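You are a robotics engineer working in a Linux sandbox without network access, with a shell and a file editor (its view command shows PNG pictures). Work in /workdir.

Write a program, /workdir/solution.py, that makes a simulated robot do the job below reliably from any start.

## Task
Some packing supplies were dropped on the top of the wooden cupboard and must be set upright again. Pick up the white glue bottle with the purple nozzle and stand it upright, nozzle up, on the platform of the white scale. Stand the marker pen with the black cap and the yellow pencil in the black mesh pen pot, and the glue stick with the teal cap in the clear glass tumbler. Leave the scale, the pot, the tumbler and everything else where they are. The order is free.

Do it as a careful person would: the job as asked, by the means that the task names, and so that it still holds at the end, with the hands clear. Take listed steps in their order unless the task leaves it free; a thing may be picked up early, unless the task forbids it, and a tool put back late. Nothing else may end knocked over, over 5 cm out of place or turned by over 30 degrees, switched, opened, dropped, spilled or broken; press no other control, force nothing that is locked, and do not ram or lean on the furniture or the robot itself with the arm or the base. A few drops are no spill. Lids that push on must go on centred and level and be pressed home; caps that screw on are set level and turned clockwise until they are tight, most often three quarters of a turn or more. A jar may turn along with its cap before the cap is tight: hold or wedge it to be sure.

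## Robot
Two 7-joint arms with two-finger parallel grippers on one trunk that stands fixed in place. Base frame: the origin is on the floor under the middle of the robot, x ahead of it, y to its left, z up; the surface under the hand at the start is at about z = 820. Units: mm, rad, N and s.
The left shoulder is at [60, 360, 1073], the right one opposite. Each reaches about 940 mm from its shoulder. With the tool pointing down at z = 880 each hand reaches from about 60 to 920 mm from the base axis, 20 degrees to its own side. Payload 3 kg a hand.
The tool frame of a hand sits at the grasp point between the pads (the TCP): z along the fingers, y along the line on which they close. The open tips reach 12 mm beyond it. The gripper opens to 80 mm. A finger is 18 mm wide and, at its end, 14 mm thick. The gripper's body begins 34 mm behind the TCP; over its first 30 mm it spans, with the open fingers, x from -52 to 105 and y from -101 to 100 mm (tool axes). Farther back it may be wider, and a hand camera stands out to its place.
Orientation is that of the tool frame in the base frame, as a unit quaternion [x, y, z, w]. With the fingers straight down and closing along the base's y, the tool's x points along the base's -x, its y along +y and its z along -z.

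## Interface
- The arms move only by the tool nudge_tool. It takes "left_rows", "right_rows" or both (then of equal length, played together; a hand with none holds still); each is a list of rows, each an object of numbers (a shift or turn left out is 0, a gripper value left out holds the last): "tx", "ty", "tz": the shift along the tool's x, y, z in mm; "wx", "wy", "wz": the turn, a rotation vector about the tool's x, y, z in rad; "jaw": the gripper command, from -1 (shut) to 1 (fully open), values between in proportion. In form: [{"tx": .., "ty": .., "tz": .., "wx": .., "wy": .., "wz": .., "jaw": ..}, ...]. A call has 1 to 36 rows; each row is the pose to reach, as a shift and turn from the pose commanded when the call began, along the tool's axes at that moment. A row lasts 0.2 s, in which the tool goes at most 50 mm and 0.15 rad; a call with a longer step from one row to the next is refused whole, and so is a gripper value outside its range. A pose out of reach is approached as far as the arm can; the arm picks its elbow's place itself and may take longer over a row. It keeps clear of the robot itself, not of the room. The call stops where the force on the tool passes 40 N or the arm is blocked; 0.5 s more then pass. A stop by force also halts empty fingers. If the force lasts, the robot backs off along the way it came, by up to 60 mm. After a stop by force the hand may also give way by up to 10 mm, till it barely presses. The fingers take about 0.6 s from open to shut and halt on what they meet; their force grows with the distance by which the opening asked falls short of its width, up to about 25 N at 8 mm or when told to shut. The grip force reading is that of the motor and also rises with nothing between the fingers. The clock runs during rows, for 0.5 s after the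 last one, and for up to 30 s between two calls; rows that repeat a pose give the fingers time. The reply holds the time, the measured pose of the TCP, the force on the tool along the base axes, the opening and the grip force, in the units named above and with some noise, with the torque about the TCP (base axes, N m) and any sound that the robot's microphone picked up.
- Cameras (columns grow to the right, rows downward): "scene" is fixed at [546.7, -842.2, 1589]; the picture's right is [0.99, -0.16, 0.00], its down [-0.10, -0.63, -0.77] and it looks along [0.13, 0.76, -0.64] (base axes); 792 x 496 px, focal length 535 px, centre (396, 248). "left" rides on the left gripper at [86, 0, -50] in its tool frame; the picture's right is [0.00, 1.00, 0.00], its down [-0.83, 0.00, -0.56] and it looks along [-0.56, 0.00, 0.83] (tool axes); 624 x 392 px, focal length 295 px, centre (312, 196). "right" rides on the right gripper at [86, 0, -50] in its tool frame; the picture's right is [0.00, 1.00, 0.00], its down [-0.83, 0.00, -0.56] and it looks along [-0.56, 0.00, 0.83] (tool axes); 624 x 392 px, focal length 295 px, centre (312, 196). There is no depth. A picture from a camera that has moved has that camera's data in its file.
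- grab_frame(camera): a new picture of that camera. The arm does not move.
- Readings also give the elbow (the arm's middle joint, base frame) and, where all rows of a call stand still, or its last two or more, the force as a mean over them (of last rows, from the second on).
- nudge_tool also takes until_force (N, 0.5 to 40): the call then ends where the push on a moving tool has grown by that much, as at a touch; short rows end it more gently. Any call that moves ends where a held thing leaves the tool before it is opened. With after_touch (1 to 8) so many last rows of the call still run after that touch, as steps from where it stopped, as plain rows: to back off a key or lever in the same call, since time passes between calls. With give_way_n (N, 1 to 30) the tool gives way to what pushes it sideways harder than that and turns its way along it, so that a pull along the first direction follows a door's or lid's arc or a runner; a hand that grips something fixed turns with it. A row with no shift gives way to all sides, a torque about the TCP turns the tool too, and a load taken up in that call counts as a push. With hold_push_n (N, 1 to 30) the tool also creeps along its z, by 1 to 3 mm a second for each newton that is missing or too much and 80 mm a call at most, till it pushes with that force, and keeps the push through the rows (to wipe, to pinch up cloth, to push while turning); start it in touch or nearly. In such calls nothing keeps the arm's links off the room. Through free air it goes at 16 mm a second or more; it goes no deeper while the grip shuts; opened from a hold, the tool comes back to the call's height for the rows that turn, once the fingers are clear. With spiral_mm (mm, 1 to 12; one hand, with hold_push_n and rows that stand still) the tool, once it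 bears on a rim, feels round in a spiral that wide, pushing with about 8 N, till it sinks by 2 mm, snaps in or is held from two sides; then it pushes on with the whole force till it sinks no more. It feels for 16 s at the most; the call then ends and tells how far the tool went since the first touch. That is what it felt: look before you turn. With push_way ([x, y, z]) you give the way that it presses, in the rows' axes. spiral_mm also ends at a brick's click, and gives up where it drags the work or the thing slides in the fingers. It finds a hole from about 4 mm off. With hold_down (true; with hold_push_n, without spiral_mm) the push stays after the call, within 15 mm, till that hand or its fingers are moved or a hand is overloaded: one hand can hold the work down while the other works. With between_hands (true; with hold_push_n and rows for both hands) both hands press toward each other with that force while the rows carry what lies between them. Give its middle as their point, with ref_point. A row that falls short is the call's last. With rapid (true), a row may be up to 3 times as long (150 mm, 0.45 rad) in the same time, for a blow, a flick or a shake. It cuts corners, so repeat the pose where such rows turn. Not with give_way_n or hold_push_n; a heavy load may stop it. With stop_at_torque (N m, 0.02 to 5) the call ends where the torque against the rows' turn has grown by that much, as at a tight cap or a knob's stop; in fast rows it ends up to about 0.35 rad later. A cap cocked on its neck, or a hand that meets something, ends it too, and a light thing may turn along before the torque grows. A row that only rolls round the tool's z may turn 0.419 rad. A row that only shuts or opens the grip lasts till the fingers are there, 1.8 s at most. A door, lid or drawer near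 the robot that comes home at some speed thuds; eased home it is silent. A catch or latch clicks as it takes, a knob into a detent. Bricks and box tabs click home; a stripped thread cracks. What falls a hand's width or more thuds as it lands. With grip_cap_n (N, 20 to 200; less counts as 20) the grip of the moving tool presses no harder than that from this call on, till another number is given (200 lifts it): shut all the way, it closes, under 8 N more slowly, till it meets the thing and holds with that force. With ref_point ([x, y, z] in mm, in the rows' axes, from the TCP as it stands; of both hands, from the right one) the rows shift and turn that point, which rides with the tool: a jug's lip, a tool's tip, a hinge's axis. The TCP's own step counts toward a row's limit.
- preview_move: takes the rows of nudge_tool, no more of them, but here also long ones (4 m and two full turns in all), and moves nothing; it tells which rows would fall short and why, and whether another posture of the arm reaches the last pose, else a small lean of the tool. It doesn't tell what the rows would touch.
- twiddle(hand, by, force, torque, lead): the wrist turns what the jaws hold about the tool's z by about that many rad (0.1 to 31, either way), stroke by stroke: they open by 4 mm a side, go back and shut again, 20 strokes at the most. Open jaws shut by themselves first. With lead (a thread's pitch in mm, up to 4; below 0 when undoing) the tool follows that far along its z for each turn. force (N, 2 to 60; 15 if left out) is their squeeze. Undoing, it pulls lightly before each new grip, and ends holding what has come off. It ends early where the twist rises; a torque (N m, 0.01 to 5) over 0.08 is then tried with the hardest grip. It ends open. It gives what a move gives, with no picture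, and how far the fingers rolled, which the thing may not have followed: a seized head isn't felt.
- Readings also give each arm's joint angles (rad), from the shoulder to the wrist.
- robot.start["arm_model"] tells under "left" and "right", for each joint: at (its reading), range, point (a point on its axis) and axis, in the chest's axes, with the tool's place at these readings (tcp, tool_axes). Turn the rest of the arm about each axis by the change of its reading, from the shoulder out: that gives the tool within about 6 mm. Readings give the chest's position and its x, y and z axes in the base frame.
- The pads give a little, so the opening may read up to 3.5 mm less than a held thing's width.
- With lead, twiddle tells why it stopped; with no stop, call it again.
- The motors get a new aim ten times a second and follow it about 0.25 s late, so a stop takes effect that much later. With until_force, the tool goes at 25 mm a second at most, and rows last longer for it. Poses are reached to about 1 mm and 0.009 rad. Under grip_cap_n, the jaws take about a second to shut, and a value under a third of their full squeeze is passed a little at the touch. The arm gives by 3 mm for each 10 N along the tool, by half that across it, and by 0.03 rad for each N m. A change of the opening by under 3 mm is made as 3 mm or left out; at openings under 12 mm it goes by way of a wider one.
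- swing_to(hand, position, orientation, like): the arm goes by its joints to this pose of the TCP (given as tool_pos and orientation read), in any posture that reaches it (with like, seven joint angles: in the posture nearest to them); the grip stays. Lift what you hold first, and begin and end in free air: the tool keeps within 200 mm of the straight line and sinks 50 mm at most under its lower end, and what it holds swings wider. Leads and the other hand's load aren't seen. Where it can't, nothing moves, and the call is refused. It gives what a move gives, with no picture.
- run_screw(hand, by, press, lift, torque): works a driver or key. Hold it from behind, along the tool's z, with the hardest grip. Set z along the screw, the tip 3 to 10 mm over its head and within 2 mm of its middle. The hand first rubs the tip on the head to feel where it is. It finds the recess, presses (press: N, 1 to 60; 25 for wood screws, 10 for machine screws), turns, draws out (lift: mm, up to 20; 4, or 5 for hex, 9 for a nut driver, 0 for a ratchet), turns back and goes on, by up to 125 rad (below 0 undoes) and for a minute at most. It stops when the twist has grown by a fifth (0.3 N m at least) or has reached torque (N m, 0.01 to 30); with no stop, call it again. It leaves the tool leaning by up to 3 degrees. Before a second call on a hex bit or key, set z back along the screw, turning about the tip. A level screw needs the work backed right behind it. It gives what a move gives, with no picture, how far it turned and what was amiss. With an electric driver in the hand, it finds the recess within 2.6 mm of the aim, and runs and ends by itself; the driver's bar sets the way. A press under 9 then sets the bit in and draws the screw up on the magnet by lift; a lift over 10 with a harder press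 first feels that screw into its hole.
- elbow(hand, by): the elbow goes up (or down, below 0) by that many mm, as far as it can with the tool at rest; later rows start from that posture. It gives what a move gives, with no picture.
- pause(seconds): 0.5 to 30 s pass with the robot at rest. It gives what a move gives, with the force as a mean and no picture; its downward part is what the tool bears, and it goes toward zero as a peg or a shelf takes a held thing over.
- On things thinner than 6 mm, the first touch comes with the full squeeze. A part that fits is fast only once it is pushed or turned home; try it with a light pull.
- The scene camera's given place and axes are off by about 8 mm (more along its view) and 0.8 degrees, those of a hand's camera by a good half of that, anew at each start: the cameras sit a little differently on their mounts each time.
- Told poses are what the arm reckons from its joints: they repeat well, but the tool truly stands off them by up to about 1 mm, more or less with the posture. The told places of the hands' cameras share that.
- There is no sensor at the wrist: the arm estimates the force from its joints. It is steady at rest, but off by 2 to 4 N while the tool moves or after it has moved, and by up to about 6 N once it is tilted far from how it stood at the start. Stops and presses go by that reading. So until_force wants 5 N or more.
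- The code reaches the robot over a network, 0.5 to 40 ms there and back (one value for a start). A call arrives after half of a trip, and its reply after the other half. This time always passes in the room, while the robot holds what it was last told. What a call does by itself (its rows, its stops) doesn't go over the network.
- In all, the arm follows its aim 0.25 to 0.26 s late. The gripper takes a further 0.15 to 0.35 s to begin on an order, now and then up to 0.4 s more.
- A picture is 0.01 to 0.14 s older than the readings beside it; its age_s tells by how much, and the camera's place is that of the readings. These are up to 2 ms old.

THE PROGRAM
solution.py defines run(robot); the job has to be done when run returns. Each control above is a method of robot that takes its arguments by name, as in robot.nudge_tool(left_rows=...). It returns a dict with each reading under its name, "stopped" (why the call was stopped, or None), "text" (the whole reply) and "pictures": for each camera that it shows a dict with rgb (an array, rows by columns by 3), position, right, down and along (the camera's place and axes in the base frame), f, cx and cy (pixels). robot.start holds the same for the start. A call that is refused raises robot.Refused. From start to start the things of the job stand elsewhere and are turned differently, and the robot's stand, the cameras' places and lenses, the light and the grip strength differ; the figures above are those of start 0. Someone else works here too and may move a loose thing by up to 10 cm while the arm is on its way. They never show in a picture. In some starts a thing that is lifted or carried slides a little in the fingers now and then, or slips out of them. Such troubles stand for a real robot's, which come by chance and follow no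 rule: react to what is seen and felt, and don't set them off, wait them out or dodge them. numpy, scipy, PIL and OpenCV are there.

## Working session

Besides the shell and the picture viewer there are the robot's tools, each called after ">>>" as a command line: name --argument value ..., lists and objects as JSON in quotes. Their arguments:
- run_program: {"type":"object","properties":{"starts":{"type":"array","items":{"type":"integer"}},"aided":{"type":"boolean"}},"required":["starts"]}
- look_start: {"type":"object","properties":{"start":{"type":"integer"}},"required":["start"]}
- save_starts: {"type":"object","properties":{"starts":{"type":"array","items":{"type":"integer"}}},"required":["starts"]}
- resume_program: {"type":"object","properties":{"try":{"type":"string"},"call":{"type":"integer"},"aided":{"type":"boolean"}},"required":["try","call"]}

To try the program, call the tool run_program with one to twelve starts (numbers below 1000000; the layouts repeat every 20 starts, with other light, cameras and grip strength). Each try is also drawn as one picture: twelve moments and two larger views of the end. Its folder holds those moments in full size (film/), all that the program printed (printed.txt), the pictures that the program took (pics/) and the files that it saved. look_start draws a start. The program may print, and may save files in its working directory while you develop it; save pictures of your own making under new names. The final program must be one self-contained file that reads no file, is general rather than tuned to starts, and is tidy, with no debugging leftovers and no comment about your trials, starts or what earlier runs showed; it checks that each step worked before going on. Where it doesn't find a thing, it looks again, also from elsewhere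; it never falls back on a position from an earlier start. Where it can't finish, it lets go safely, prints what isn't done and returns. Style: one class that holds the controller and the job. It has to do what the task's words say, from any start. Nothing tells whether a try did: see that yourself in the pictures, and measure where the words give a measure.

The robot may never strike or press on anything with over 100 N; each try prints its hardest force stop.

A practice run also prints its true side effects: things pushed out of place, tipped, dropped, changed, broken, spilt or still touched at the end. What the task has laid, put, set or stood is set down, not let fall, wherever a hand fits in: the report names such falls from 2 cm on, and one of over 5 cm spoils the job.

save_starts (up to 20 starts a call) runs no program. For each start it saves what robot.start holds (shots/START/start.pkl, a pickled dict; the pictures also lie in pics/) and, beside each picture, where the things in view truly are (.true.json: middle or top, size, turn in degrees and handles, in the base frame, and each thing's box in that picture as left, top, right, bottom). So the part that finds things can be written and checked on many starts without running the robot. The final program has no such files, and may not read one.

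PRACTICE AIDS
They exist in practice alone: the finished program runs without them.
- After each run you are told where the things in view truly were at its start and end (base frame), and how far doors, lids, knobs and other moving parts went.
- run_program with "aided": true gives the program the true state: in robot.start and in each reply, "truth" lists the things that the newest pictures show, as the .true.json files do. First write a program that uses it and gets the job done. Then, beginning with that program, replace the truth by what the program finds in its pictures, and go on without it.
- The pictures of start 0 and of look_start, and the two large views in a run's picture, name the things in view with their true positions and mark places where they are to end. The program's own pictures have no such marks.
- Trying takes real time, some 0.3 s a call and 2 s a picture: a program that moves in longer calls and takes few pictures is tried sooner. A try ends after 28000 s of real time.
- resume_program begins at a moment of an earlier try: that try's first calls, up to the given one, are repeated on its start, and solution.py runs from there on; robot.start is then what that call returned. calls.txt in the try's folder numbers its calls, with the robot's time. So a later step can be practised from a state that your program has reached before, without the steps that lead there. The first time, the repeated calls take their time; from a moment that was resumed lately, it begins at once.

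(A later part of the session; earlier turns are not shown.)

```bash
cd /workdir/dev; cat p1b_scene.py
```

```text
def find_scale(views, z, x, y, step=2.5):
    """The pose of the scale, its x axis pointing from the display to the pan, and how well it fits."""
    grid = level_grid(z + SCALE.height, step, (x[0] - 150, x[1] + 150), (y[0] - 150, y[1] + 150))
    white = np.subtract(*level_map(views, [WHITE, WOOD], grid))
    cells = np.moveaxis(np.mgrid[-60:61, -60:61], 0, -1) * step

    def match(angle):
        inset = (SCALE.half - np.abs(cells @ turn(np.radians(angle) * UP)[:2, :2])).min(-1)
        kernel = np.clip(inset / step, -1, 1) * ramp(inset, -14, -10) * np.where(inset > 12, 0.15, 1)
        score = cv2.filter2D(white, -1, kernel / np.abs(kernel).sum(), borderType=cv2.BORDER_CONSTANT)
        return score.max(), angle, peaks(score, 1, 1)[0]

    rough = max(match(angle) for angle in range(0, 180, 6))[1]
    score, angle, (r, c) = max(match(rough + change) for change in range(-3, 4))
    pose = frame(np.r_[grid[r, c, :2], z], UP, heading(angle))
    deck = moved(pose, level_grid(SCALE.height, 5, (-85, 86), (-60, 61)))
    detail = np.abs(np.diff(level_map(views, [LIGHT], deck)[0], axis=1))
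    return frame(pose[:3, 3], UP, pose[:3, 0] * np.sign(detail[:4].sum() - detail[-4:].sum() + 1e-9)), score


def floor_under(world, pose):
    """The height of what a thing in this pose would rest on."""
    for name, base in world.poses.items():
        off = (pose[:3, 3] - base[:3, 3]) @ base[:3, :2]
        if name in CUPS and length(off) < CUPS[name].radius and pose[2, 3] < world.z + CUPS[name].height:
            return world.z + CUPS[name].floor
        if name == "scale" and (np.abs(off) < SCALE.half).all():
            return world.z + SCALE.height
    return world.z


def on_pan(world, scale, spins):
    """Poses of the bottle standing in the middle of the scale's pan."""
    poses = frame(scale[:3, 3] + SCALE.pan_shift * scale[:3, 0], UP, heading(spins))
    return resting(SHAPES["glue bottle"], poses, world.z + SCALE.height)


def home_poses(world, name):
    """Poses in which a thing may have come to rest at its home."""
    shape, home, ways = SHAPES[name], world.poses[HOMES[name]], np.arange(0, 360, 30)
    if HOMES[name] == "scale":
        return list(on_pan(world, home, ways[:6]))
    if HOMES[name] == "tumbler":
        return [resting(shape, home, world.z + CUPS["tumbler"].floor)]
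    foot, axes = home[:3, 3] - (35 - half_width(shape, -shape.half)) * heading(ways), heading(ways, 30)
    return list(resting(shape, frame(foot + shape.half * axes, axes, UP), world.z + CUPS["pen pot"].floor))


def guess_poses(world, name, views, x, y):
    """Poses from which to fit a thing within these ranges."""
    shape, wide, middle = SHAPES[name], SHAPES[name].half + 10, np.array([np.mean(x), np.mean(y), world.z])
    guesses = search(shape, views, world.z, (x[0] - wide, x[1] + wide), (y[0] - wide, y[1] + wide), shows_depth(views, middle))
    if name == "pencil":
        guesses += [shifted(guess, -13 * guess[:3, 2]) @ np.diag([1, -1, -1, 1]) for guess in guesses[:3]]
    if not shape.round:
        guesses += [guess @ frame(np.zeros(3), UP, heading(roll)) for guess in guesses[:2] for roll in (45, 90, 135)]
    home = world.poses.get(HOMES[name])
    return guesses + (home_poses(world, name) if home is not None and length(home[:3, 3] - middle) < 130 else [])


def in_a_wall(world, shape, pose):
    """Whether a shape in this pose would pass through the wall of a cup."""
    spine = moved(pose, np.outer(np.linspace(-0.9, 0.9, 40), shape.half * UP))
    return any(((np.abs(length((spine - world.poses[cup][:3, 3])[:, :2]) - CUPS[cup].radius) < 2)
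                & (spine[:, 2] < world.z + 50)).any() for cup in CUPS.keys() & world.poses.keys()) and tilt_of(pose[:3, 2]) > 60


def find(world, name, views, x, y):
    """The likeliest pose of a thing within these ranges, and how well it fits. What is known of it is given credit."""
    known = world.poses.get(name)
    if name == "scale":
        pose, quality = find_scale(views, world.z, x, y)
        about_face = known is not None and pose[:3, 0] @ known[:3, 0] < -0.8
        return pose @ np.diag([-1, -1, 1, 1]) if about_face else pose, quality
    if name in CUPS:
        return find_cup(name, views, world.z, x, y, world.poses)

    def best(guesses, expected):
        fits = [settle(SHAPES[name], guess, views, floor_under(world, guess), expected) for guess in guesses]
        return max(((pose, quality - 0.3 * in_a_wall(world, SHAPES[name], pose)) for pose, quality in fits), key=lambda fitted: fitted[1])

    found = best(guess_poses(world, name, views, x, y), False)
    if known is not None:
        pose, quality = best([known] + (home_poses(world, name) if is_home(world, name) else []), True)
        if quality > found[1] - 0.05:
            return pose, quality + 0.12
    return found


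def solid(name, pose):
    """Points whose hull covers a thing."""
    if name in SHAPES:
        return moved(pose, SHAPES[name].points[:, ::2].reshape(-1, 3))
    if name in CUPS:
        ring = heading(np.arange(0, 360, 15)) * (CUPS[name].radius + 2)
        return moved(pose, np.vstack([ring, ring + (CUPS[name].height + 4) * UP]))
    return moved(pose, np.stack(combinations((-1, 1), (-1, 1), (0, 1)), -1) * np.r_[SCALE.half, SCALE.height])


def is_home(world, name, pose=None):
    """Whether a thing stands where it belongs, as it was last found or in the given pose."""
    pose, home = world.poses.get(name) if pose is None else pose, world.poses.get(HOMES[name])
    if pose is None or home is None:
        return False
    tilt, low = tilt_of(pose[:3, 2]), lowest(SHAPES[name], pose) - world.z
    if HOMES[name] in CUPS:
        foot = pose[:3, 3] - np.sign(pose[2, 2]) * SHAPES[name].half * pose[:3, 2]
        return length((foot - home[:3, 3])[:2]) < CUPS[HOMES[name]].radius + 6 and min(tilt, 180 - tilt) < 50 and low < 35
    off = (pose[:3, 3] - home[:3, 3]) @ home[:3, :2] - (SCALE.pan_shift, 0)
    return tilt < 10 and np.abs(off).max() < SCALE.pan_half - 33 and abs(low - SCALE.height) < 12


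# ---------------------------------------------------------------- the cupboard and its clutter

def find_top(views, z, step=2.0):
    """The ranges of x and y that the cupboard's top covers."""
    grid = level_grid(z, step)
    wood, light = level_map(views, [WOOD, LIGHT], grid)
    xs, ys = grid[:, 0, 0].astype(float), grid[0, :, 1].astype(float)
    middle = np.abs(ys) < 400
    back = xs[np.flatnonzero(np.percentile(wood[:, middle], 75, axis=1) > 0.5)[-1]]
    edge = np.abs(np.median(light[3:, middle] - light[:-3, middle], axis=1))
    front = xs[2 + np.argmax(edge * (xs[3:] > back - 550) * (xs[3:] < back - 350))]
    across = ys[np.percentile(wood[(xs > back - 200) & (xs < back)], 75, axis=0) > 0.5]
    return (front, back), (across[0], across[-1])


def agreement(views, z):
    """Over a level grid: how well the views agree on the pattern there (1 at best)."""
    grid, total, power, count = level_grid(z, 3.0), 0, 0, 0
    for view in views:
        there = covered(altered(view, clear=view.clear * (1 - view.known)), grid, 1.5)[..., None].astype(np.float32)
        tones = draped(view, tones_of(view, [LIGHT, RED, BLUE]), grid)
        fine, broad = (cv2.GaussianBlur(tones * there, (0, 0), blur)
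                       / (cv2.GaussianBlur(there, (0, 0), blur)[..., None] + 1e-3) for blur in (0.7, 2))
        pattern = (fine - broad) * there
        total, power, count = total + pattern, power + pattern ** 2, count + there
    shared, whole = (cv2.GaussianBlur(a.sum(-1), (0, 0), 7) for a in (total ** 2 - power, power * (count - 1)))
    return shared / (whole + 1e-6)


def find_flat(views, z):
    """Over a level grid: where a pattern lies flat on the top, as on paper or in a shadow."""
    level, *higher = (agreement(views, z + height) for height in (0.5, 12, 28))
    return (level > np.maximum(np.max(higher, 0) + 0.15, 0.4)).astype(np.uint8)


def nearby_median(value, sure):
    filled = np.where(sure > 0.5, value, nearby_mean(value, sure))
    low, span = filled.min(), np.ptp(filled) / 255 + 1e-6
    return cv2.medianBlur(((filled - low) / span).astype(np.uint8), 71) * span + low


def backdrop(view, world, flat):
    """For each pixel of a view: 1 where it shows the bare top or wall, -1 where it shows a strange thing, else 0."""
    spot = on_level(view, np.moveaxis(np.indices(view.clear.shape)[::-1], 0, -1), world.z)
    x, y = spot[..., 0], spot[..., 1]
    inset = np.minimum(world.x[1] - x, np.minimum(y - world.y[0], world.y[1] - y))
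    on_top, on_wall = (x > world.x[0]) & (inset > 8), (x > world.x[0]) & (inset < -8)
    light, red, blue = cv2.split(cv2.GaussianBlur(tones_of(view, [LIGHT, RED, BLUE]), (0, 0), 1.0))
    sure = view.clear * on_top * ramp(tones_of(view, WOOD), 0.7, 1)
    odd = (red - blue < 0.78 * nearby_median(red - blue, sure)) | (blue < -0.55)
    detail = np.abs(light - cv2.GaussianBlur(light, (0, 0), 2))
    odd |= (light > nearby_median(light, sure) + 0.2) | (detail > 0.045)
    odd &= read(flat, (spot[..., 1::-1] - (ROOM_Y[0], ROOM_X[0])) / 3, cv2.INTER_NEAREST) == 0
    rough = (detail > 0.02) & (inset < -25)
    sure = (view.clear * on_wall * ~rough * (np.hypot(red + 0.065, blue) < 0.1)).astype(np.float32)
    rough |= np.hypot(red - nearby_mean(red, sure, 3), blue - nearby_mean(blue, sure, 3)) > 0.06
    thing = cv2.medianBlur(((on_top & odd | on_wall & rough) * view.clear).astype(np.uint8), 3)
    strange = cv2.morphologyEx(thing * (1 - view.known), cv2.MORPH_CLOSE, np.ones((13, 13), np.uint8))
    holes, _ = ndimage.label(strange == 0)
    strange |= np.bincount(holes.ravel())[holes] < 3000
    return (view.clear * (x > world.x[0]) * (1.0 - 2 * strange - thing * view.known * (1 - strange))).astype(np.float32)


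def count_votes(views, world, flat):
    """For each cell over the top: how many views show the bare top or wall along it, and how many a strange thing."""
    grids = [level_grid(world.z + height, CELL) for height in np.arange(CELL / 2, ROOM_HEIGHT, CELL)]
    votes = 0
    for view in views:
        image = backdrop(view, world, flat)
        said = np.stack([draped(view, image, grid, cv2.INTER_NEAREST) for grid in grids], -1)
        votes = votes + np.array([said > 0, said < 0], np.uint8)
    return votes


def carve(free, taken, back):
    """The cells that may hold a strange thing: views show one along them, and next to none shows none."""
    behind = np.arange(*ROOM_X, CELL) - back
    held = (taken >= 2) & (free <= taken // 4) & (behind < 10)[:, None, None]
    labels, _ = ndimage.label(ndimage.binary_opening(held, np.ones((2, 2, 2))))
    rooted = np.zeros(labels.max() + 1, bool)
    rooted[labels[:, :, :4]] = True
    rooted[labels[behind > 0]] = True
    held = (rooted | (np.bincount(labels.ravel()) > 600))[labels] & (labels > 0)
    for k in range(1, held.shape[2]):
        held[..., k] |= held[..., k - 1] & (free[..., k] == 0)
    return held


def distances(cells):
    """How far each cell lies from the nearest of these."""
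    level = np.array([cv2.distanceTransform(1 - layer, cv2.DIST_L2, cv2.DIST_MASK_PRECISE)
                      for layer in np.moveaxis(cells, -1, 0).astype(np.uint8, order="C")])
    level, heights = np.minimum(level, 999) ** 2, np.arange(len(level), dtype=np.float32)[:, None, None]
    return CELL * np.sqrt(np.stack([(level + (heights - height) ** 2).min(0) for height in heights], -1))
```

```bash
cd /workdir/dev; cat p2_plan.py
```

```text
# ---------------------------------------------------------------- the robot's body

# Balls (x, y, z, radius) in the tool frame; a finger's y counts outward from the face of its pad.
FINGER = np.array([(x, y, 10.5, 1) for x in (-8, 8) for y in (1, 13)]
                  + [(-2, 7, 4.5, 7), (2, 7, 4.5, 7), (-5, 11, -4, 4), (5, 11, -4, 4),
                     (0, 10, -8, 9.5), (0, 13, -18, 11.5), (0, 15, -29, 12)], float)
PALM = np.array([(0, y, -56, 25) for y in np.linspace(-78, 78, 7)] + [(0, y, -82, 29) for y in (-75, -38, 38, 75)]
                + [(x, y, -47, 14) for x in (-7, 7) for y in (-88, 88)]
                + [(-40, y, z, 17) for y in (-6, 6) for z in (-52, -70)]
                + [(91, 0, -65, 24), (62, 0, -78, 13), (40, 0, -86, 13), (0, -95, -105, 22),
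                   (-42, 42, -130, 36), (0, 0, -120, 48), (0, 0, -165, 58), (0, 0, -220, 75)], float)
# Balls along the arm: between which two joints, how far along, radius.
LINKS = np.array([(1, 2, 0.6, 90), (2, 3, 0.5, 100), (3, 4, 0.25, 90), (3, 4, 0.5, 85), (3, 4, 0.75, 90),
                  (4, 5, 0, 95)])
FINGERS = np.arange(2 * len(FINGER) + len(PALM)) < 2 * len(FINGER)
WRIST, ARM_GAP = 207.0, 15.0
RESTING_JOINTS = np.array([0.0, -0.3, 0.0, 1.6, 0.0, 1.6, -0.8])
JOINT_CARE = np.array([1.0, 1.0, 1.5, 0.3, 0.7, 0.5, 0.1])
SEEDS = RESTING_JOINTS + np.array([(0, 0, 0, 0, q5, 0, q7) for q5 in (-1, 1) for q7 in (-1.5, 1.5)])
SPOKES = unit(np.delete(np.stack(combinations(*[(-1, 0, 1)] * 3), -1), 13, 0))


def hand_balls(width):
    """The balls of both fingers at this opening, then those of the rest of the hand."""
    finger = FINGER + np.multiply.outer(np.asarray(width)[..., None] / 2, (0, 1, 0, 0))
    return np.concatenate([finger, finger * (1, -1, 1, 1), np.broadcast_to(PALM, finger.shape[:-2] + PALM.shape)], -2)


def placed(pose, balls):
    middles = moved(pose, balls[..., :3])
    return np.concatenate([middles, np.broadcast_to(balls[..., 3:], middles.shape[:-1] + (1,))], -1)


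def link_balls(joints):
    a, b = (joints[..., LINKS[:, k].astype(int), :] for k in (0, 1))
    middles = a + (b - a) * LINKS[:, 2:3]
    return np.concatenate([middles, np.broadcast_to(LINKS[:, 3:], middles.shape[:-1] + (1,))], -1)


def skin(balls):
    """Points on these balls."""
    return (balls[:, None, :3] + balls[:, None, 3:] * SPOKES).reshape(-1, 3)


def make_arm(model, chest, camera):
    axes, tool = unit(model["axis"]), np.array(model["tool_axes"], float)
    cross = np.array([np.cross(np.eye(3), axis) for axis in axes])
    low, high = np.array(model["range"], float).T
    return Record(at=np.array(model["at"], float), low=low, high=high, points=np.array(model["point"]) + chest,
                  axes=axes, cross=cross, camera=camera, tool=frame(np.array(model["tcp"]) + chest, tool[2], tool[0]))


def forward(arm, postures):
    """The tool's poses, the joints' places and the joints' axes for rows of joint angles."""
    angles = postures - arm.at
    turns = np.eye(3) + np.sin(angles)[..., None, None] * arm.cross
    turns += (1 - np.cos(angles))[..., None, None] * (arm.cross @ arm.cross)
    pose, points, axes = np.tile(np.eye(4), (len(postures), 1, 1)), [], []
    spin, shift = np.tile(np.eye(3), (len(postures), 1, 1)), 0
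    for j in range(7):
        points.append(spin @ arm.points[j] + shift)
        axes.append(spin @ arm.axes[j])
        spin = spin @ turns[:, j]
        shift = points[j] - spin @ arm.points[j]
    pose[:, :3, :3], pose[:, :3, 3] = spin, shift
    return pose @ arm.tool, np.stack(points, 1), np.stack(axes, 1)


def jacobian(tools, points, axes):
    return np.swapaxes(np.concatenate([np.cross(axes, tools[:, None, :3, 3] - points) / 300, axes], -1), 1, 2)


def solve(arm, goals, postures, steps=30, relax=True):
    """Postures near the given ones that put the tool at the goals, and which of them do.

    With relax the spare freedom takes the joints away from their stops; else they move as little as they can."""
    for step in range(steps + 1):
        tools, points, axes = forward(arm, postures)
        spin = Rotation.from_matrix(goals[:, :3, :3] @ np.swapaxes(tools[:, :3, :3], 1, 2)).as_rotvec()
        miss = np.hstack([(goals - tools)[:, :3, 3] / 300, spin])
        if step == steps:
            return postures, length(miss) < 0.004
        slope, drift = jacobian(tools, points, axes), np.zeros_like(postures)
        if relax and step < steps - 4:
            drift = 0.1 * JOINT_CARE * (RESTING_JOINTS - postures) + 0.5 * (
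                np.maximum(arm.low + 0.7 - postures, 0) - np.maximum(postures - arm.high + 0.7, 0))
        miss = miss * np.minimum(1, 0.6 / (length(miss) + 1e-9))[:, None] - (slope @ drift[..., None])[..., 0]
        pull = np.linalg.solve(slope @ np.swapaxes(slope, 1, 2) + 0.002 * np.eye(6), miss[..., None])
        postures = np.clip(postures + drift + (pull * slope).sum(1), arm.low + 0.05, arm.high - 0.05)


def strain(arm, postures):
    """The cost of postures; it grows near the joints' stops and where the arm loses a direction of motion."""
    slope = jacobian(*forward(arm, postures))
    mobility = np.sqrt(np.abs(np.linalg.eigvalsh(slope @ np.swapaxes(slope, 1, 2))[:, 0]))
    margin = np.minimum(postures - arm.low, arm.high - postures)
    cost = (np.maximum(0.55 - margin, 0) ** 2).sum(1) * 30 + np.maximum(0.25 - mobility, 0) ** 2 * 150
    cost += 0.2 * (JOINT_CARE * (postures - RESTING_JOINTS) ** 2).sum(1)
    return np.where((margin.min(1) > 0.17) & (mobility > 0.06) & (postures[:, 3] > 0.6), cost, np.inf)


def reach_cost(arm, tools):
    """A quick guess at how hard these poses are to reach."""
    far = length(tools[..., :3, 3] - WRIST * tools[..., :3, 2] - arm.points[0])
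    return np.where((far < 795) & (tools[..., 2, 2] < 0.12), np.maximum(far - 690, 0) ** 2 / 2500, np.inf)


def best_postures(world, hand, tools):
    """For each pose of the tool the best posture found and its cost."""
    arm, now = world.arms[hand], world.postures[hand]
    seeds = np.vstack([SEEDS, now])
    postures, fits = solve(arm, np.repeat(tools, len(seeds), 0), np.tile(seeds, (len(tools), 1)))
    cost = np.full(len(postures), np.inf)
    gap = clearance(world, link_balls(forward(arm, postures[fits])[1]))
    cost[fits] = strain(arm, postures[fits]) + tightness(gap) + 0.25 * length(postures[fits] - now)
    best = cost.reshape(-1, len(seeds)).argmin(1) + len(seeds) * np.arange(len(tools))
    return postures[best], cost[best]


# ---------------------------------------------------------------- keeping clear

def thing_gap(shape, pose, points):
    """About how far points lie outside a shape."""
    x, y, along = np.moveaxis((points - pose[:3, 3]) @ pose[:3, :3], -1, 0)
    radius = np.hypot(x, y) + 1e-6
    skin_at = radius / (np.hypot(x / half_width(shape, along), y / half_width(shape, along, 2)) + 1e-9)
    side, end = radius - np.minimum(skin_at, half_width(shape, along)), np.abs(along) - shape.half
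    return np.minimum(np.maximum(side, end), 0) + np.hypot(np.maximum(side, 0), np.maximum(end, 0))


def clearance(world, balls, touching=False):
    """How far each set of balls stays from everything. Those marked as touching may touch the top or the scale."""
    points, radius = balls[..., :3], balls[..., 3]
    x, y, height = points[..., 0], points[..., 1], points[..., 2] - world.z
    cells = [(x - ROOM_X[0]) / CELL, (y - ROOM_Y[0]) / CELL, height / CELL - 0.5]
    gap = ndimage.map_coordinates(world.clutter, cells, order=1, mode="nearest")
    gap = np.hypot(gap, np.maximum(ROOM_X[0] - x, 0) + np.maximum(height - ROOM_HEIGHT, 0))
    gap = gap - world.caution
    gap = np.minimum(gap, np.minimum(world.x[1] + 4 - x, np.minimum(y - world.y[0], world.y[1] - y) + 200))
    support = np.maximum(height, world.x[0] - 40 - x)
    for name, pose in world.poses.items():
        if name in SHAPES:
            gap = np.minimum(gap, thing_gap(SHAPES[name], pose, points))
        elif name in CUPS:
            ring = np.hypot(x - pose[0, 3], y - pose[1, 3]) - CUPS[name].radius
            gap = np.minimum(gap, np.hypot(ring, np.maximum(height - CUPS[name].height, 0)) - 2)
        else:
            beside = np.abs((points - pose[:3, 3]) @ pose[:3, :2]) - SCALE.half
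            over, rise = beside.max(-1) < 0, height - SCALE.height
            support = np.where(over, rise, support)
            gap = np.minimum(gap, np.where(over, np.inf, np.hypot(length(np.maximum(beside, 0)), np.maximum(rise, 0))))
    if world.other is not None and gap.size:
        apart = cdist(points.reshape(-1, 3), world.other[:, :3]) - world.other[:, 3]
        gap = np.minimum(gap, apart.min(1).reshape(gap.shape) - ARM_GAP)
    support = np.where(touching & (support - radius > -0.8), np.inf, support)
    return (np.minimum(gap, support) - radius).min(-1)


def clearance_at(world, poses, balls, touching=False):
    """The clearance of balls at each of many poses, worked out in parts to spare memory."""
    parts = np.array_split(poses, 1 + len(poses) // 250)
    return np.concatenate([clearance(world, placed(part, balls), touching) for part in parts])


def tightness(gap):
    """The cost of passing things by that gap."""
    return np.where(gap > 1, 8 * np.exp(-np.abs(gap) / 5) + 2 * np.exp(-np.abs(gap) / 25), np.inf)


def without(world, name):
    return altered(world, poses={other: pose for other, pose in world.poses.items() if other != name})


def front_limit(world, carrying, ends):
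    """The least x for the tool between these two poses: what is carried stays over the top."""
    return min(world.x[0] + 80 if carrying else 340, ends[:, 0, 3].min())


def swing_is_safe(world, arm, start, end, load, carrying):
    postures = np.linspace(start, end, 6 + int(25 * np.abs(end - start).max()))
    tools, joints, _ = forward(arm, postures)
    balls, path = np.concatenate([placed(tools, load), link_balls(joints)], 1), tools[:, :3, 3]
    gap, gone = clearance(world, balls), np.r_[0, length(np.diff(balls[:, :len(load), :3], axis=0)).mean(1).cumsum()]
    need = np.minimum(np.minimum(gap[0] + 0.1 * gone, gap[-1] + 0.1 * (gone[-1] - gone)) - 3, 35)
    front = front_limit(world, carrying, tools[[0, -1]]) - 15
    return ((gap > need).all() and length(path - np.linspace(path[0], path[-1], len(path))).max() < 140
            and path[:, 2].min() > path[[0, -1], 2].min() - 30 and path[:, 0].min() > front)


def route(world, hand, goal, load, carrying, spread, stride):
    """Postures, a stride apart at most, by which an arm can swing to the goal posture, or None."""
    arm, start, random = world.arms[hand], world.postures[hand], np.random.default_rng(0)
    if length(goal - start) < stride and swing_is_safe(world, arm, start, goal, load, carrying):
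        return [goal]
    nodes = start + (goal - start) * np.clip(random.uniform(-0.2, 1.2, (1500, 1)), 0, 1)
    nodes += random.normal(size=nodes.shape) * random.uniform(0.05, spread, (len(nodes), 1))
    ends = np.tile([start, goal], (100, 1))
    retreats = shifted(forward(arm, ends)[0], spread * random.normal((-150, 0, 100), 200, (len(ends), 3)))
    nodes[:3 * len(ends):3] = solve(arm, retreats, ends, 4, relax=False)[0]
    tools, joints, _ = forward(arm, nodes)
    good = np.minimum(clearance_at(world, tools, load), clearance(world, link_balls(joints))) > 40
    good &= (np.minimum(nodes - arm.low, arm.high - nodes).min(1) > 0.2) & (nodes[:, 3] > 0.6)
    good &= tools[:, 0, 3] > front_limit(world, carrying, forward(arm, ends[:2])[0])
    good &= tools[:, 2, 3] < world.z + (330 if carrying else 550)
    nodes = np.vstack([start, goal, nodes[good][:120]])
    apart, passed = cdist(nodes, nodes), {}
    effort = np.where(apart < stride, apart ** 1.2 + 0.5, np.inf)
    for _ in range(700):
        before, path = dijkstra(effort, indices=0, return_predecessors=True)[1], [1]
        if before[1] < 0:
            return None
        while path[0] != 0:
            path.insert(0, before[path[0]])
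        for a, b in zip(path, path[1:]):
            if (a, b) not in passed:
                passed[a, b] = swing_is_safe(world, arm, nodes[a], nodes[b], load, carrying)
            if not passed[a, b]:
                effort[a, b] = np.inf
                break
        else:
            return list(nodes[path[1:]])
    return None


def hidden_share(world, places, targets):
    """For each place of a camera: the share of the targets that it can't see."""
    sights = targets + np.linspace(0.06, 0.9, 20)[:, None, None, None] * (places[:, None] - targets)
    sights = np.concatenate([sights, np.zeros(sights.shape[:-1] + (1,))], -1)
    return (clearance(world, np.moveaxis(sights, 0, 2)) < 0).mean(1)


def vantages(world, hand, places, costs, target, load):
    """Postures, best first, in which a hand's camera looks at the target from one of these places."""
    arm = world.arms[hand]
    cameras = frame(places[:, None], (target - places)[:, None], heading(np.arange(5, 360, 30)))
    cameras[..., :3, :3] = cameras[..., :3, :3] @ turn([-0.15, 0, 0])
    tools = (cameras @ np.linalg.inv(arm.camera)).reshape(-1, 4, 4)
    cost = np.repeat(costs, cameras.shape[1]) + reach_cost(arm, tools) + np.where(tools[:, 0, 3] > 400, 0, np.inf)
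    live = np.isfinite(cost)
    cost[live] += tightness(clearance_at(world, tools[live], load) - 38)
    order = [k for k in np.argsort(cost)[:120] if np.isfinite(cost[k])]
    if not order:
        return []
    postures, effort = best_postures(world, hand, tools[order])
    effort += cost[order] + 0.5 * length(postures - world.postures[hand])
    return [postures[k] for k in np.argsort(effort)[:4] if np.isfinite(effort[k])]


# ---------------------------------------------------------------- grasps and moves

def make_grasps(name):
    """Ways to hold a thing: the tool's pose in the thing's frame, the width held and a cost."""
    shape, grasps = SHAPES[name], []
    for along, roll, bite, cost in HOLDS[name]:
        width = 2 * length(heading(roll)[:2] * (half_width(shape, along), half_width(shape, along, 2)))
        for slant, side in zip(*combinations(SLANTS, (1, -1))):
            out, back = heading(roll + 90), heading(roll + 90, slant)
            depth = max(11.5 * (back @ out) + 9 * abs(back[2]) - bite, 0)
            pose = frame(along * UP + depth * out, -back, side * np.cross(heading(roll), back))
            balls = placed(pose, hand_balls([width + 12, width]))
            gap = thing_gap(shape, np.eye(4), balls[..., :3]) - balls[..., 3]
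            if gap[0].min() > 1.5 and gap[1].min() > -1.5:
                grasps.append(Record(pose=pose, width=width, cost=cost))
    return grasps


def rolled(shape, pose):
    """The poses that a shape can't be told from."""
    angles = np.arange(0, 360, 15 if shape.round else 180)
    if shape.round:
        pose = frame(pose[:3, 3], pose[:3, 2], np.cross(UP, pose[:3, 2]) + (1e-6, 0, 0))
    return pose @ frame(np.zeros(3), UP, heading(angles))


def thing_balls(shape):
    along = np.linspace(-1, 1, 13) * shape.half
    wide, thick = half_width(shape, along), half_width(shape, along, 2)
    along = np.clip(along, thick - shape.half, shape.half - thick)
    return np.vstack([np.stack([side * (wide - thick), 0 * along, along, thick], 1) for side in (1, -1)[shape.round:]])


def way_free(world, name, pose):
    """The short first shift by which a thing best comes free of its neighbours."""
    sides = np.vstack([np.zeros(3), 6 * heading(np.arange(0, 360, 45)), 12 * heading(np.arange(0, 360, 45))])
    steps = sides[:, None] + np.array([15, 35, 60, 90])[:, None] * UP
    gap = clearance(world, placed(shifted(pose, steps), thing_balls(SHAPES[name])), True).min(1)
    return sides[np.argmax(np.minimum(gap, 7) - 0.2 * length(sides))] + 15 * UP


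def along_way(poses, ways):
    """Poses all along ways that each consist of two shifts from a pose."""
    steps = np.concatenate([np.linspace(0, ways[:, 0], 3)[:-1], np.linspace(ways[:, 0], ways[:, 1], 6)])
    return shifted(poses, steps)


def rate_strokes(world, hand, name, options, rise):
    """Completes options for taking (rise None) or setting down a thing with their ways in and out and their cost."""
    arm, each, taking = world.arms[hand], np.arange(len(options)), rise is None
    tools, things = (np.array([getattr(option, key) for option in options]) for key in ("tool", "thing"))
    widths, back = np.array([option.grasp.width for option in options]), -tools[:, :3, 2]

    def rate(way, balls):
        gaps = clearance(world, placed(along_way(tools, way), balls), FINGERS)
        return tightness(gaps.min(0)) + 0.5 * tightness(gaps[-1] - 12)

    empty = np.stack([45 * back, HOVER * back if taking else 70 * back + 55 * UP], 1)
    plays = np.array([13, 7] if taking else [13, 7, 4.5])[:, None]
    openings = np.minimum(widths + 2 * plays, 80)
    opened = np.array([rate(empty, hand_balls(opening)) for opening in openings]) + 6 / plays
    first = np.broadcast_to(way_free(world, name, things[0]) if taking else 15 * UP, back.shape)
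    ends = [LIFT * UP, LIFT * unit(UP + 3 * back)] if taking else [(rise - 15) * UP]
    ways = np.array([np.stack([first, first + end], 1) for end in ends])
    loaded = np.array([rate(way, hand_balls(widths)) for way in ways])
    if taking:
        gaps = [clearance(world, placed(along_way(things, way)[2:], thing_balls(SHAPES[name]))).min(0) for way in ways]
        loaded[1] += 1 + 0.5 * np.maximum(np.minimum(gaps[0], 10) - gaps[1], 0) ** 2
    opening, full = openings[opened.argmin(0), each], ways[loaded.argmin(0), each]
    postures, cost = best_postures(world, hand, tools)
    inward = np.linspace(0.2, 0.8, 4)[:, None, None] * tools[:, :3, 3] * (0, -1, 0) + full[:, 1]
    walled = clearance(world, placed(shifted(tools, inward), PALM[-3:])).min(0) < -15
    cost += opened.min(0) + 0.5 * loaded.min(0) + 8 * walled
    for way in (full, empty) if taking else (empty, full):
        entry = postures
        for poses in along_way(tools, way)[2:]:
            entry, fits = solve(arm, poses, entry, 3, relax=False)
            cost += np.where(fits & (clearance(world, link_balls(forward(arm, entry)[1])) > 0), 0, np.inf)
        cost += 0.3 * strain(arm, entry)
    for k, option in enumerate(options):
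        option.cost += cost[k]
        option.opening, option.empty, option.loaded, option.entry = opening[k], empty[k], full[k], entry[k]


def lever(things, tools):
    """How far the heavy bottle's weight acts from the line on which the fingers close."""
    arm = things[..., :3, 3] + BOTTLE_BALANCE * things[..., :3, 2] - tools[..., :3, 3]
    return (np.cross(arm, UP) * tools[..., :3, 1]).sum(-1)


def lifted(name, option):
    """The grasp that a way of taking leads to: held far from its balance, the bottle swings down between the pads."""
    pull = lever(option.thing, option.tool)
    if name != "glue bottle" or abs(pull) < LONGEST_LEVER:
        return option.grasp
    swings = frame(np.zeros(3), heading(0, -np.sign(pull) * np.arange(0, 90, 3)), (1, 0, 0))
    things = option.tool @ swings @ np.linalg.inv(option.grasp.pose)
    thing = things[np.argmax(np.abs(lever(things, option.tool)) < 0.8 * LONGEST_LEVER)]
    return altered(option.grasp, pose=np.linalg.inv(thing) @ option.tool)


def handicap(world, name, things, tools, taking):
    """The cost of a slanting tool, of a pose like one that has failed, and of the bottle's twist on the pads."""
    cost = (tilt_of(-tools[..., :3, 2]) / 70) ** 4
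    for failed in world.failed:
        cost += 4 * (length(moved(tools - failed, 100 * np.eye(3))).max(-1) < 35)
    if name == "glue bottle":
        share = np.abs(lever(things, tools)) / LONGEST_LEVER
        cost += np.where(share < 1, 4.5 * share ** 4, 25 if taking else np.inf)
    return cost


def options_for(world, hand, name, groups, grasps, rise=None, bias=0.0, tries=3, most=350):
    """For each group of poses of a thing and each grasp: the best way to take it (rise None) or set it down there."""
    world, found = without(world, name), {}
    if not len(groups) or not grasps:
        return found
    tools = groups[:, None] @ np.array([grasp.pose for grasp in grasps])[:, None]
    least = np.array([grasp.width + (12 if rise is None else 9) for grasp in grasps])[:, None]
    least = np.broadcast_to(least, tools.shape[:3])
    plain = bias + 0.5 * np.array([grasp.cost for grasp in grasps])[:, None] + handicap(world, name, groups[:, None], tools, rise is None)
    tips = tools[..., 2, 3] + 11.5 * tools[..., 2, 2] - (np.abs(tools[..., 2, :2]) * np.stack([9 + 0 * least, least / 2 + 13], -1)).sum(-1)
    short = np.maximum(world.z - tips, 0)
    if rise:
        tools, plain = shifted(tools, short[..., None] * UP), plain + short
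    rough = np.where(short > (10 if rise else 1), np.inf, plain + reach_cost(world.arms[hand], tools))
    for g, live in enumerate(np.isfinite(rough).swapaxes(0, 1)):
        poses, balls = tools[:, g][live], hand_balls(least[0, g, 0])
        for way in (0 * UP, 70 * (UP if rise else -poses[:, :3, 2])):
            rough[:, g][live] += tightness(clearance_at(world, shifted(poses, way), balls, FINGERS))
    ranked = np.argsort(rough, -1)[..., :tries]
    rough = (np.take_along_axis(rough, ranked, -1) + 1.5 * np.arange(ranked.shape[-1])).reshape(len(groups), -1)
    rough += 2 * rough.argsort().argsort()
    picks = [np.unravel_index(k, ranked.shape) for k in rough.argsort(None)[:most] if np.isfinite(rough.flat[k])]
    options = [Record(hand=hand, key=(s, g), grasp=grasps[g], thing=groups[s, k], tool=tools[s, g, k], cost=plain[s, g, k])
               for s, g, k in ((s, g, ranked[s, g, rank]) for s, g, rank in picks)]
    if options:
        rate_strokes(world, hand, name, options, rise)
    for option in sorted(options, key=lambda option: -option.cost):
        if np.isfinite(option.cost):
            found[option.key] = option
    return found


def corrected(world, name, option):
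    """A way of taking a thing, made to suit where the thing has now been found; None if little of it would be left."""
    poses = rolled(SHAPES[name], world.poses[name])
    bias = 20 * length(poses[:, :3, 0] - option.thing[:3, 0])
    fresh = altered(option, thing=poses[bias.argmin()], tool=poses[bias.argmin()] @ option.grasp.pose)
    if length(moved(fresh.tool - option.tool, hand_balls(option.opening)[FINGERS, :3])).max() > 3:
        fresh = options_for(world, option.hand, name, poses[None], [option.grasp], None, bias).get((0, 0))
    return fresh if fresh and length(moved(fresh.tool - option.tool, PALM[:, :3])).max() < 30 else None


def goal_poses(world, name):
    """Poses in which a thing may be let go at its home, their costs, and from how high it has to come down."""
    shape, home = SHAPES[name], world.poses[HOMES[name]]
    if HOMES[name] not in CUPS:
        return on_pan(world, home, np.arange(0, 360, 10)), 0.0, SETTING
    cup, pen = CUPS[HOMES[name]], HOMES[name] == "pen pot"
    offsets = np.vstack([np.zeros(3)] + [far * heading(np.arange(0, 360, 60)) for far in ((10, 21) if pen else (10,))])
    which, spin, lean = combinations(range(len(offsets)), np.arange(0, 360, 15), (8, 17) if pen else (0,))
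    axes = heading(spin - 90, lean)
    middles = home[:3, 3] + offsets[which] + axes * (shape.half - 0.5 * cup.height)
    poses, rise = resting(shape, frame(middles, axes, heading(spin)), world.z + cup.floor), cup.height + 30
    way = shifted(poses[:, None], np.linspace(0, rise, 12)[:, None] * UP)
    gap = clearance(without(world, name), placed(way, thing_balls(shape)), True).min(1)
    return poses[gap > 3], 2 * tightness(gap[gap > 3] - 2), rise


def spare_poses(world, name):
    """Groups of poses on the free part of the top where a thing can wait for another grasp, and their costs."""
    shape, others, front = SHAPES[name], without(world, name), world.x[0]
    spots = level_grid(world.z, 20, (front + 70, front + 300), (-460, 461)).reshape(-1, 3)
    headroom = clearance(others, np.c_[spots + 60 * UP, np.zeros(len(spots))][:, None], True)
    merit = np.minimum(headroom, 110) - 0.08 * np.abs(spots[:, 1]) - 0.1 * np.abs(spots[:, 0] - front - 160)
    aims = [(heading(a), heading(a + 90)) for a in range(0, 360, 30)]
    if HOMES[name] != "pen pot":
        aims += [(UP, heading(a)) for a in range(0, 1 if shape.round else 180, 45)]
    chosen = []
    for axis, across in aims:
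        poses = resting(shape, frame(spots, axis, across), world.z)
        balls = placed(poses, thing_balls(shape))
        room = np.minimum(clearance(without(others, "scale"), balls, True), balls[..., 0].min(1) - front - 35)
        room[clearance(others, balls + (0, 0, 12, 12), True) < 0] = 0
        left = np.where(room > 15, merit + np.minimum(room, 50), -np.inf)
        for _ in range(14 if axis[2] and shape.round else 7):
            if np.isfinite(left.max()):
                chosen.append(poses[left.argmax()])
                left = np.where(length(spots - spots[left.argmax()]) < 75, -np.inf, left)
    costs = [5 * (name == "glue stick" and pose[2, 2] < 0.5) + 4 * ramp(pose[0, 3] - front, 130, 60) for pose in chosen]
    return np.array([rolled(shape, pose) for pose in chosen]), np.reshape(costs, (-1, 1, 1))


def cheapest(name, options, count=40):
    """The best of these options, the grasps that they lead to and their costs."""
    best = sorted(options.values(), key=lambda option: option.cost)[:count]
    return best, [lifted(name, option) for option in best], np.array([option.cost for option in best])[:, None]


def plan_move(world, name):
    """The next move for a thing, or None: how to take it, whether it then goes home, and how to set it down."""
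    poses, bias, rise = goal_poses(world, name)
    takes, ends, plans = {}, {}, []
    for hand in HANDS:
        takes[hand] = options_for(world, hand, name, rolled(SHAPES[name], world.poses[name])[None], GRASPS[name], tries=6)
        ends[hand] = options_for(world, hand, name, poses[None], GRASPS[name], rise, bias, tries=8)
        taken, grasps, costs = cheapest(name, takes[hand])
        puts = options_for(world, hand, name, poses[None], grasps, rise, costs + bias, tries=8)
        plans += [Record(cost=put.cost, take=taken[g], home=True, put=put) for (_, g), put in puts.items()]
    easiest = sum(min((o.cost for hand in HANDS for o in side[hand].values()), default=0) for side in (takes, ends))
    if min((plan.cost for plan in plans), default=np.inf) > easiest + DETOUR:
        spare, waiting = spare_poses(world, name)
        onward = np.full(len(spare), np.inf)
        for hand in HANDS:
            _, grasps, costs = cheapest(name, ends[hand])
            for (s, _), take in options_for(world, hand, name, spare, grasps, None, costs, 2).items():
                onward[s] = min(onward[s], take.cost)
        for hand in HANDS:
            taken, grasps, costs = cheapest(name, takes[hand])
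            puts = options_for(world, hand, name, spare, grasps, SETTING, costs + waiting + onward[:, None, None], 2)
            plans += [Record(cost=put.cost + DETOUR / 2, take=taken[g], home=False, put=put) for (_, g), put in puts.items()]
    return min(plans, key=lambda plan: plan.cost, default=None)


GRASPS = {name: make_grasps(name) for name in SHAPES}
```

```bash
cd /workdir/dev; cat p3_job.py | head -260
```

```text
# ---------------------------------------------------------------- the controller and the job

class Job:
    """Drives the robot through the job.

    A step that fails raises RuntimeError, and its thing is tried anew; LookupError means that a thing wasn't found."""

    def __init__(self, robot):
        self.robot, self.readings = robot, dict(robot.start)
        arms = {}
        for hand in HANDS:
            view = make_view(robot.start["pictures"][hand], hand)
            camera = np.linalg.inv(self.tool(hand)) @ frame(view.place, view.axes[:, 2], view.axes[:, 0])
            arms[hand] = make_arm(robot.start["arm_model"][hand], np.array(robot.start["chest position"]), camera)
        self.world = Record(arms=arms, postures={hand: self.posture(hand) for hand in HANDS}, z=820.0, poses={},
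                            other=None, caution=CAUTIONS[0], failed=[])
        self.mounts, self.casts, self.flat, self.votes = dict.fromkeys(HANDS, np.zeros(6)), {}, None, 0
        self.held, self.aimed, self.parked, self.last_seen, self.inspected = None, None, set(), {}, []
        self.troubles = (RuntimeError, LookupError, robot.Refused)

    # Readings and motion

    def call(self, control, **arguments):
        """Works a control and takes over its readings; gives why it was stopped, if it was."""
        reply = getattr(self.robot, control)(**arguments)
        self.readings.update(reply)
        self.world.postures = {hand: self.posture(hand) for hand in HANDS}
        if self.held and self.width(self.held.hand) < 0.4 * self.held.grasp.width:
            name = self.held.name
            self.last_seen[name], self.held, self.aimed = np.r_[self.held_pose()[:2, 3], self.world.z + 20], None, None
            raise RuntimeError(f"the {name} slipped out of the fingers")
        return reply["stopped"]

    def tool(self, hand):
        axes = Rotation.from_quat(self.readings[f"{hand}_orientation"]).as_matrix()
        return frame(np.array(self.readings[f"{hand}_tool_pos"], float), axes[:, 2], axes[:, 0])

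    def posture(self, hand):
        return np.array(self.readings[f"{hand}_joint angles"], float)

    def width(self, hand):
        return self.readings[f"{hand}_width"]

    def holds(self, hand):
        return self.held is not None and self.held.hand == hand

    def held_pose(self):
        return self.tool(self.held.hand) @ np.linalg.inv(self.held.grasp.pose)

    def load(self, hand):
        """The balls of a hand and of what it holds, in its tool frame."""
        balls = hand_balls(self.width(hand))
        if self.holds(hand):
            balls = np.vstack([balls, placed(np.linalg.inv(self.held.grasp.pose), thing_balls(SHAPES[self.held.name]))])
        return balls

    def body(self, hand, load):
        joints = forward(self.world.arms[hand], self.posture(hand)[None])[1][0]
        return np.vstack([placed(self.tool(hand), load), link_balls(joints)])

    def world_for(self, hand):
        """The world with the other arm in it."""
        return altered(self.world, other=self.body(OTHER[hand], self.load(OTHER[hand])))

    def glide(self, ways, pace=40.0, **guard):
        """Takes tools along straight lines through the poses given for each hand, at pace mm a row."""
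        stops = {}
        for hand, poses in ways.items():
            steps = np.linalg.inv(self.tool(hand)) @ np.reshape(poses, (-1, 4, 4))
            stops[hand] = np.vstack([np.zeros(6), np.c_[steps[:, :3, 3], Rotation.from_matrix(steps[:, :3, :3]).as_rotvec()]])
        legs = np.abs(np.diff(list(stops.values()), axis=1))
        counts = np.ceil(np.maximum(length(legs[..., :3]) / pace, length(legs[..., 3:]) / 0.12).max(0) + 1e-6).astype(int)
        rows = {f"{hand}_rows": [dict(zip(("tx", "ty", "tz", "wx", "wy", "wz"), row.tolist()))
                                 for a, b, count in zip(way, way[1:], counts) for row in np.linspace(a, b, count + 1)[1:]]
                for hand, way in stops.items()}
        self.parked -= ways.keys()
        return self.call("nudge_tool", **rows, **guard)

    def move(self, hand, poses, pace=40.0, **guard):
        """Glides one tool through free air and checks that it got there."""
        stopped = self.glide({hand: poses}, pace, **guard)
        if stopped or length(self.tool(hand)[:3, 3] - np.reshape(poses, (-1, 4, 4))[-1, :3, 3]) > 5:
            raise RuntimeError(f"the {hand} hand did not get there: {stopped or 'out of reach'}")

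    def feel(self, hand, poses, force=9):
        """Moves one tool close by things, ready to stop at a touch."""
        self.move(hand, poses, 5, until_force=force)

    def set_jaws(self, hand, opening):
        self.call("nudge_tool", **{f"{hand}_rows": [{"jaw": float(opening / 40 - 1)}] * 3})

    def hop(self, hand, posture):
        pose = forward(self.world.arms[hand], posture[None])[0][0]
        self.parked.discard(hand)
        stopped = self.call("swing_to", hand=hand, position=pose[:3, 3].tolist(), like=posture.tolist(),
                            orientation=Rotation.from_matrix(pose[:3, :3]).as_quat().tolist())
        if stopped:
            raise RuntimeError(f"the {hand} arm was stopped: {stopped}")

    def swing(self, hand, goal):
        """Takes an arm to a posture by a way that keeps clear of everything; tells whether there was one."""
        stride = np.inf
        for spread, careful in ((0.45, True), (0.8, True), (0.6, False), (0.9, False)):
            hops = route(self.world_for(hand), hand, goal, self.load(hand), careful and self.holds(hand), spread, stride)
            try:
                for posture in hops or ():
                    self.hop(hand, posture)
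                if hops:
                    return True
            except self.robot.Refused:
                stride = max(0.7 * length(posture - self.posture(hand)), 0.8)
        return False

    def park(self, hand):
        if hand not in self.parked and not self.holds(hand):
            poses = np.array([pointing(PARKING * (1, SIDE[hand], 1), spin) for spin in range(0, 360, 45)])
            postures, cost = best_postures(self.world_for(hand), hand, poses)
            cost += length(postures - self.posture(hand))
            if not any(self.swing(hand, postures[k]) for k in np.argsort(cost)[:3] if np.isfinite(cost[k])):
                raise RuntimeError(f"the {hand} arm found no way out")
            self.parked.add(hand)

    def enter(self, hand, pose, posture):
        """Takes a tool to the pose from which a stroke begins."""
        step = np.linalg.inv(self.tool(hand)) @ pose
        if length(step[:3, 3]) < 25 and np.trace(step[:3, :3]) > 2.9 and np.abs(posture - self.posture(hand)).max() < 0.6:
            self.move(hand, pose)
            return True
        self.park(OTHER[hand])
        if not self.swing(hand, posture):
            raise RuntimeError(f"the {hand} arm found no way there")
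        return False

    # Looking

    def snap(self, *hands):
        """Views from these hands' cameras, with the robot's own body marked."""
        self.call("pause", seconds=0.5)
        views, fingers = [], len(FINGER)
        for hand in hands:
            view = make_view(self.robot.grab_frame(camera=hand)["pictures"][hand], hand)
            own, other = (self.body(h, hand_balls(self.width(h))) for h in (hand, OTHER[hand]))
            parts = [balls[k:k + fingers] for balls in (own, other) for k in (0, fingers)]
            view.robot = [skin(balls) for balls in parts + list(other[2 * fingers:, None])]
            correct(view, self.mounts[hand])
            view.clear = (~outline_mask(view, view.robot, 8 if self.casts else 25)).astype(np.uint8)
            if self.casts:
                classify(view, self.casts[hand])
            views.append(view)
        return views

    def aim(self, world, hand, places, costs, target):
        """Brings a hand's camera to look at the target from one of these places; tells whether it could."""
        return any(self.swing(hand, posture) for posture in vantages(world, hand, places, costs, target, self.load(hand)))

    def look(self, wish, target):
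        """Views of the target from near the wished place, by the hand of that side."""
        hand, target = "left" if wish[1] > 0 else "right", np.array(target)
        hand = OTHER[hand] if self.holds(hand) else hand
        if abs(self.tool(OTHER[hand])[1, 3] - wish[1]) < 450:
            self.park(OTHER[hand])
        world, places = self.world_for(hand), wish + np.vstack([np.zeros(3)] + [SPOKES * far for far in (50, 110, 190)])
        costs = length(places - wish) / 50 + 6 * hidden_share(world, places, target[None])
        return self.snap(hand) if self.aim(world, hand, places, costs, target) else []

    def watch(self, option):
        """Brings the free hand's camera to see the held thing from the side, and out of the way of setting it down."""
        hand, rise = self.held.hand, option.loaded[1]
        spine = moved(option.thing, np.outer(np.linspace(-0.9, 0.9, 7), SHAPES[self.held.name].half * UP))
        way, far, tilt = combinations(np.arange(0, 360, 15), (270, 350, 450), (36, 49, 62, 75))
        sights, target = heading(way, tilt), option.thing[:3, 3] + 0.4 * rise
        places, body = target + far[:, None] * sights, self.body(hand, hand_balls(self.width(hand)))
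        lowered = altered(self.world, other=body - np.r_[rise, ARM_GAP])
        costs = far / 100 + np.abs(tilt - 60) / 15 - 4 * np.abs(sights @ option.tool[:3, 1])
        swept = np.vstack([self.body(hand, self.load(hand))] + [body + np.r_[end - rise, 0] for end in (0 * UP, option.empty[1])])
        self.aim(altered(self.world, other=swept), OTHER[hand], places, costs + 10 * hidden_share(lowered, places, spine), target)

    def scan(self):
        """Views of the whole top from above."""
        (_, back), (right, left), z, views = self.world.x, self.world.y, self.world.z, []
        for y, ahead in ((right + 450, 0), (right + 150, 0), (right + 750, 0), (left - 550, 300), (left - 400, 0)):
            views += self.look((back - 190, y, z + 380), (back - 190, y + ahead, z + 0.4 * ahead))
        return views

    def learn_room(self, views):
        """Calibrates the cameras on these views and finds the top's height and edges."""
        self.mounts, self.world.z = calibrate(views, self.world.z)
        for view in views:
            view.clear = (~outline_mask(view, view.robot, 8)).astype(np.uint8)
        self.casts = {hand: colour_cast([view for view in views if view.hand == hand], self.world.z) for hand in HANDS}
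        for view in views:
            classify(view, self.casts[view.hand])
        self.world.x, self.world.y = find_top(views, self.world.z)

    def learn_clutter(self, views, afresh=False):
        """Works out what stands on the top besides the known things, from new views and unless afresh the old ones."""
        for view in views:
            view.known = outline_mask(view, [solid(*thing) for thing in self.world.poses.items()], 3).astype(np.uint8)
        if afresh:
            self.flat, self.votes = find_flat(views, self.world.z), 0
        self.votes = self.votes + count_votes(views, self.world, self.flat)
        held = carve(*self.votes, self.world.x[1])
        self.world.clutter = distances(held) - np.maximum(distances(~held) - CELL, 0)

    def survey(self):
        """Looks the top over, first from its front edge and then from above, and finds the things of the job."""
        views = []
        for place, *angles in SURVEY:
            self.glide({h: pointing(np.multiply(place, (1, SIDE[h], 1)), *np.multiply(angles, (SIDE[h], 1, SIDE[h])))
                        for h in HANDS})
            views += self.snap(*HANDS)
        self.learn_room(views)
        self.learn_clutter(views, afresh=True)
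        views = [altered(view, tones=None) for view in views + self.scan()]
        self.learn_room(views)
        for name in SURE:
            self.locate(name, views)
        self.learn_clutter(views, afresh=True)

    def past_held(self, views):
        """These views without what the held thing hides in them."""
        return [hiding(view, [solid(self.held.name, self.held_pose())]) for view in views] if self.held else views

    def locate(self, name, views, near=None):
        """Finds a thing in views, near a place or anywhere on the top; tells whether it did."""
        if not views:
            return False
        x, y = (self.world.x, self.world.y) if near is None else np.add.outer(near[:2], (-115, 115))
        pose, quality = find(self.world, name, self.past_held(views), x, y)
        if quality > SURE[name]:
            self.world.poses[name] = pose
        if quality > SURE[name] or near is None:
            self.last_seen[name] = pose[:3, 3]
        return quality > SURE[name]

    def look_for(self, name, views):
        """Finds a thing about where it was last seen: in these views, else in new ones from other sides."""
        near = self.last_seen[name]
        for offset in LOOKS:
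            if (name not in SHAPES or shows_depth(views, near)) and self.locate(name, views, near):
                return True
            views = views[-2:] + self.look(near + offset, near)
        return self.locate(name, views, near)

    def relocate(self, name, views=()):
        """Finds a thing anew, if need be over the whole top."""
        if name in self.last_seen and self.look_for(name, list(views)):
            return
        self.world.poses.pop(name, None)
        if not self.locate(name, self.scan()) and not (name in self.last_seen and self.look_for(name, [])):
            raise LookupError(f"the {name} is not to be seen")

    def inspect(self, place):
        """Looks at the clutter by a place from all round, unless that has been done; tells whether it did."""
        if any(length(place - other) < 80 for other in self.inspected):
            return False
        self.inspected.append(place)
        self.learn_clutter([view for offset in ROUND_LOOKS for view in self.look(place + offset, place)])
```

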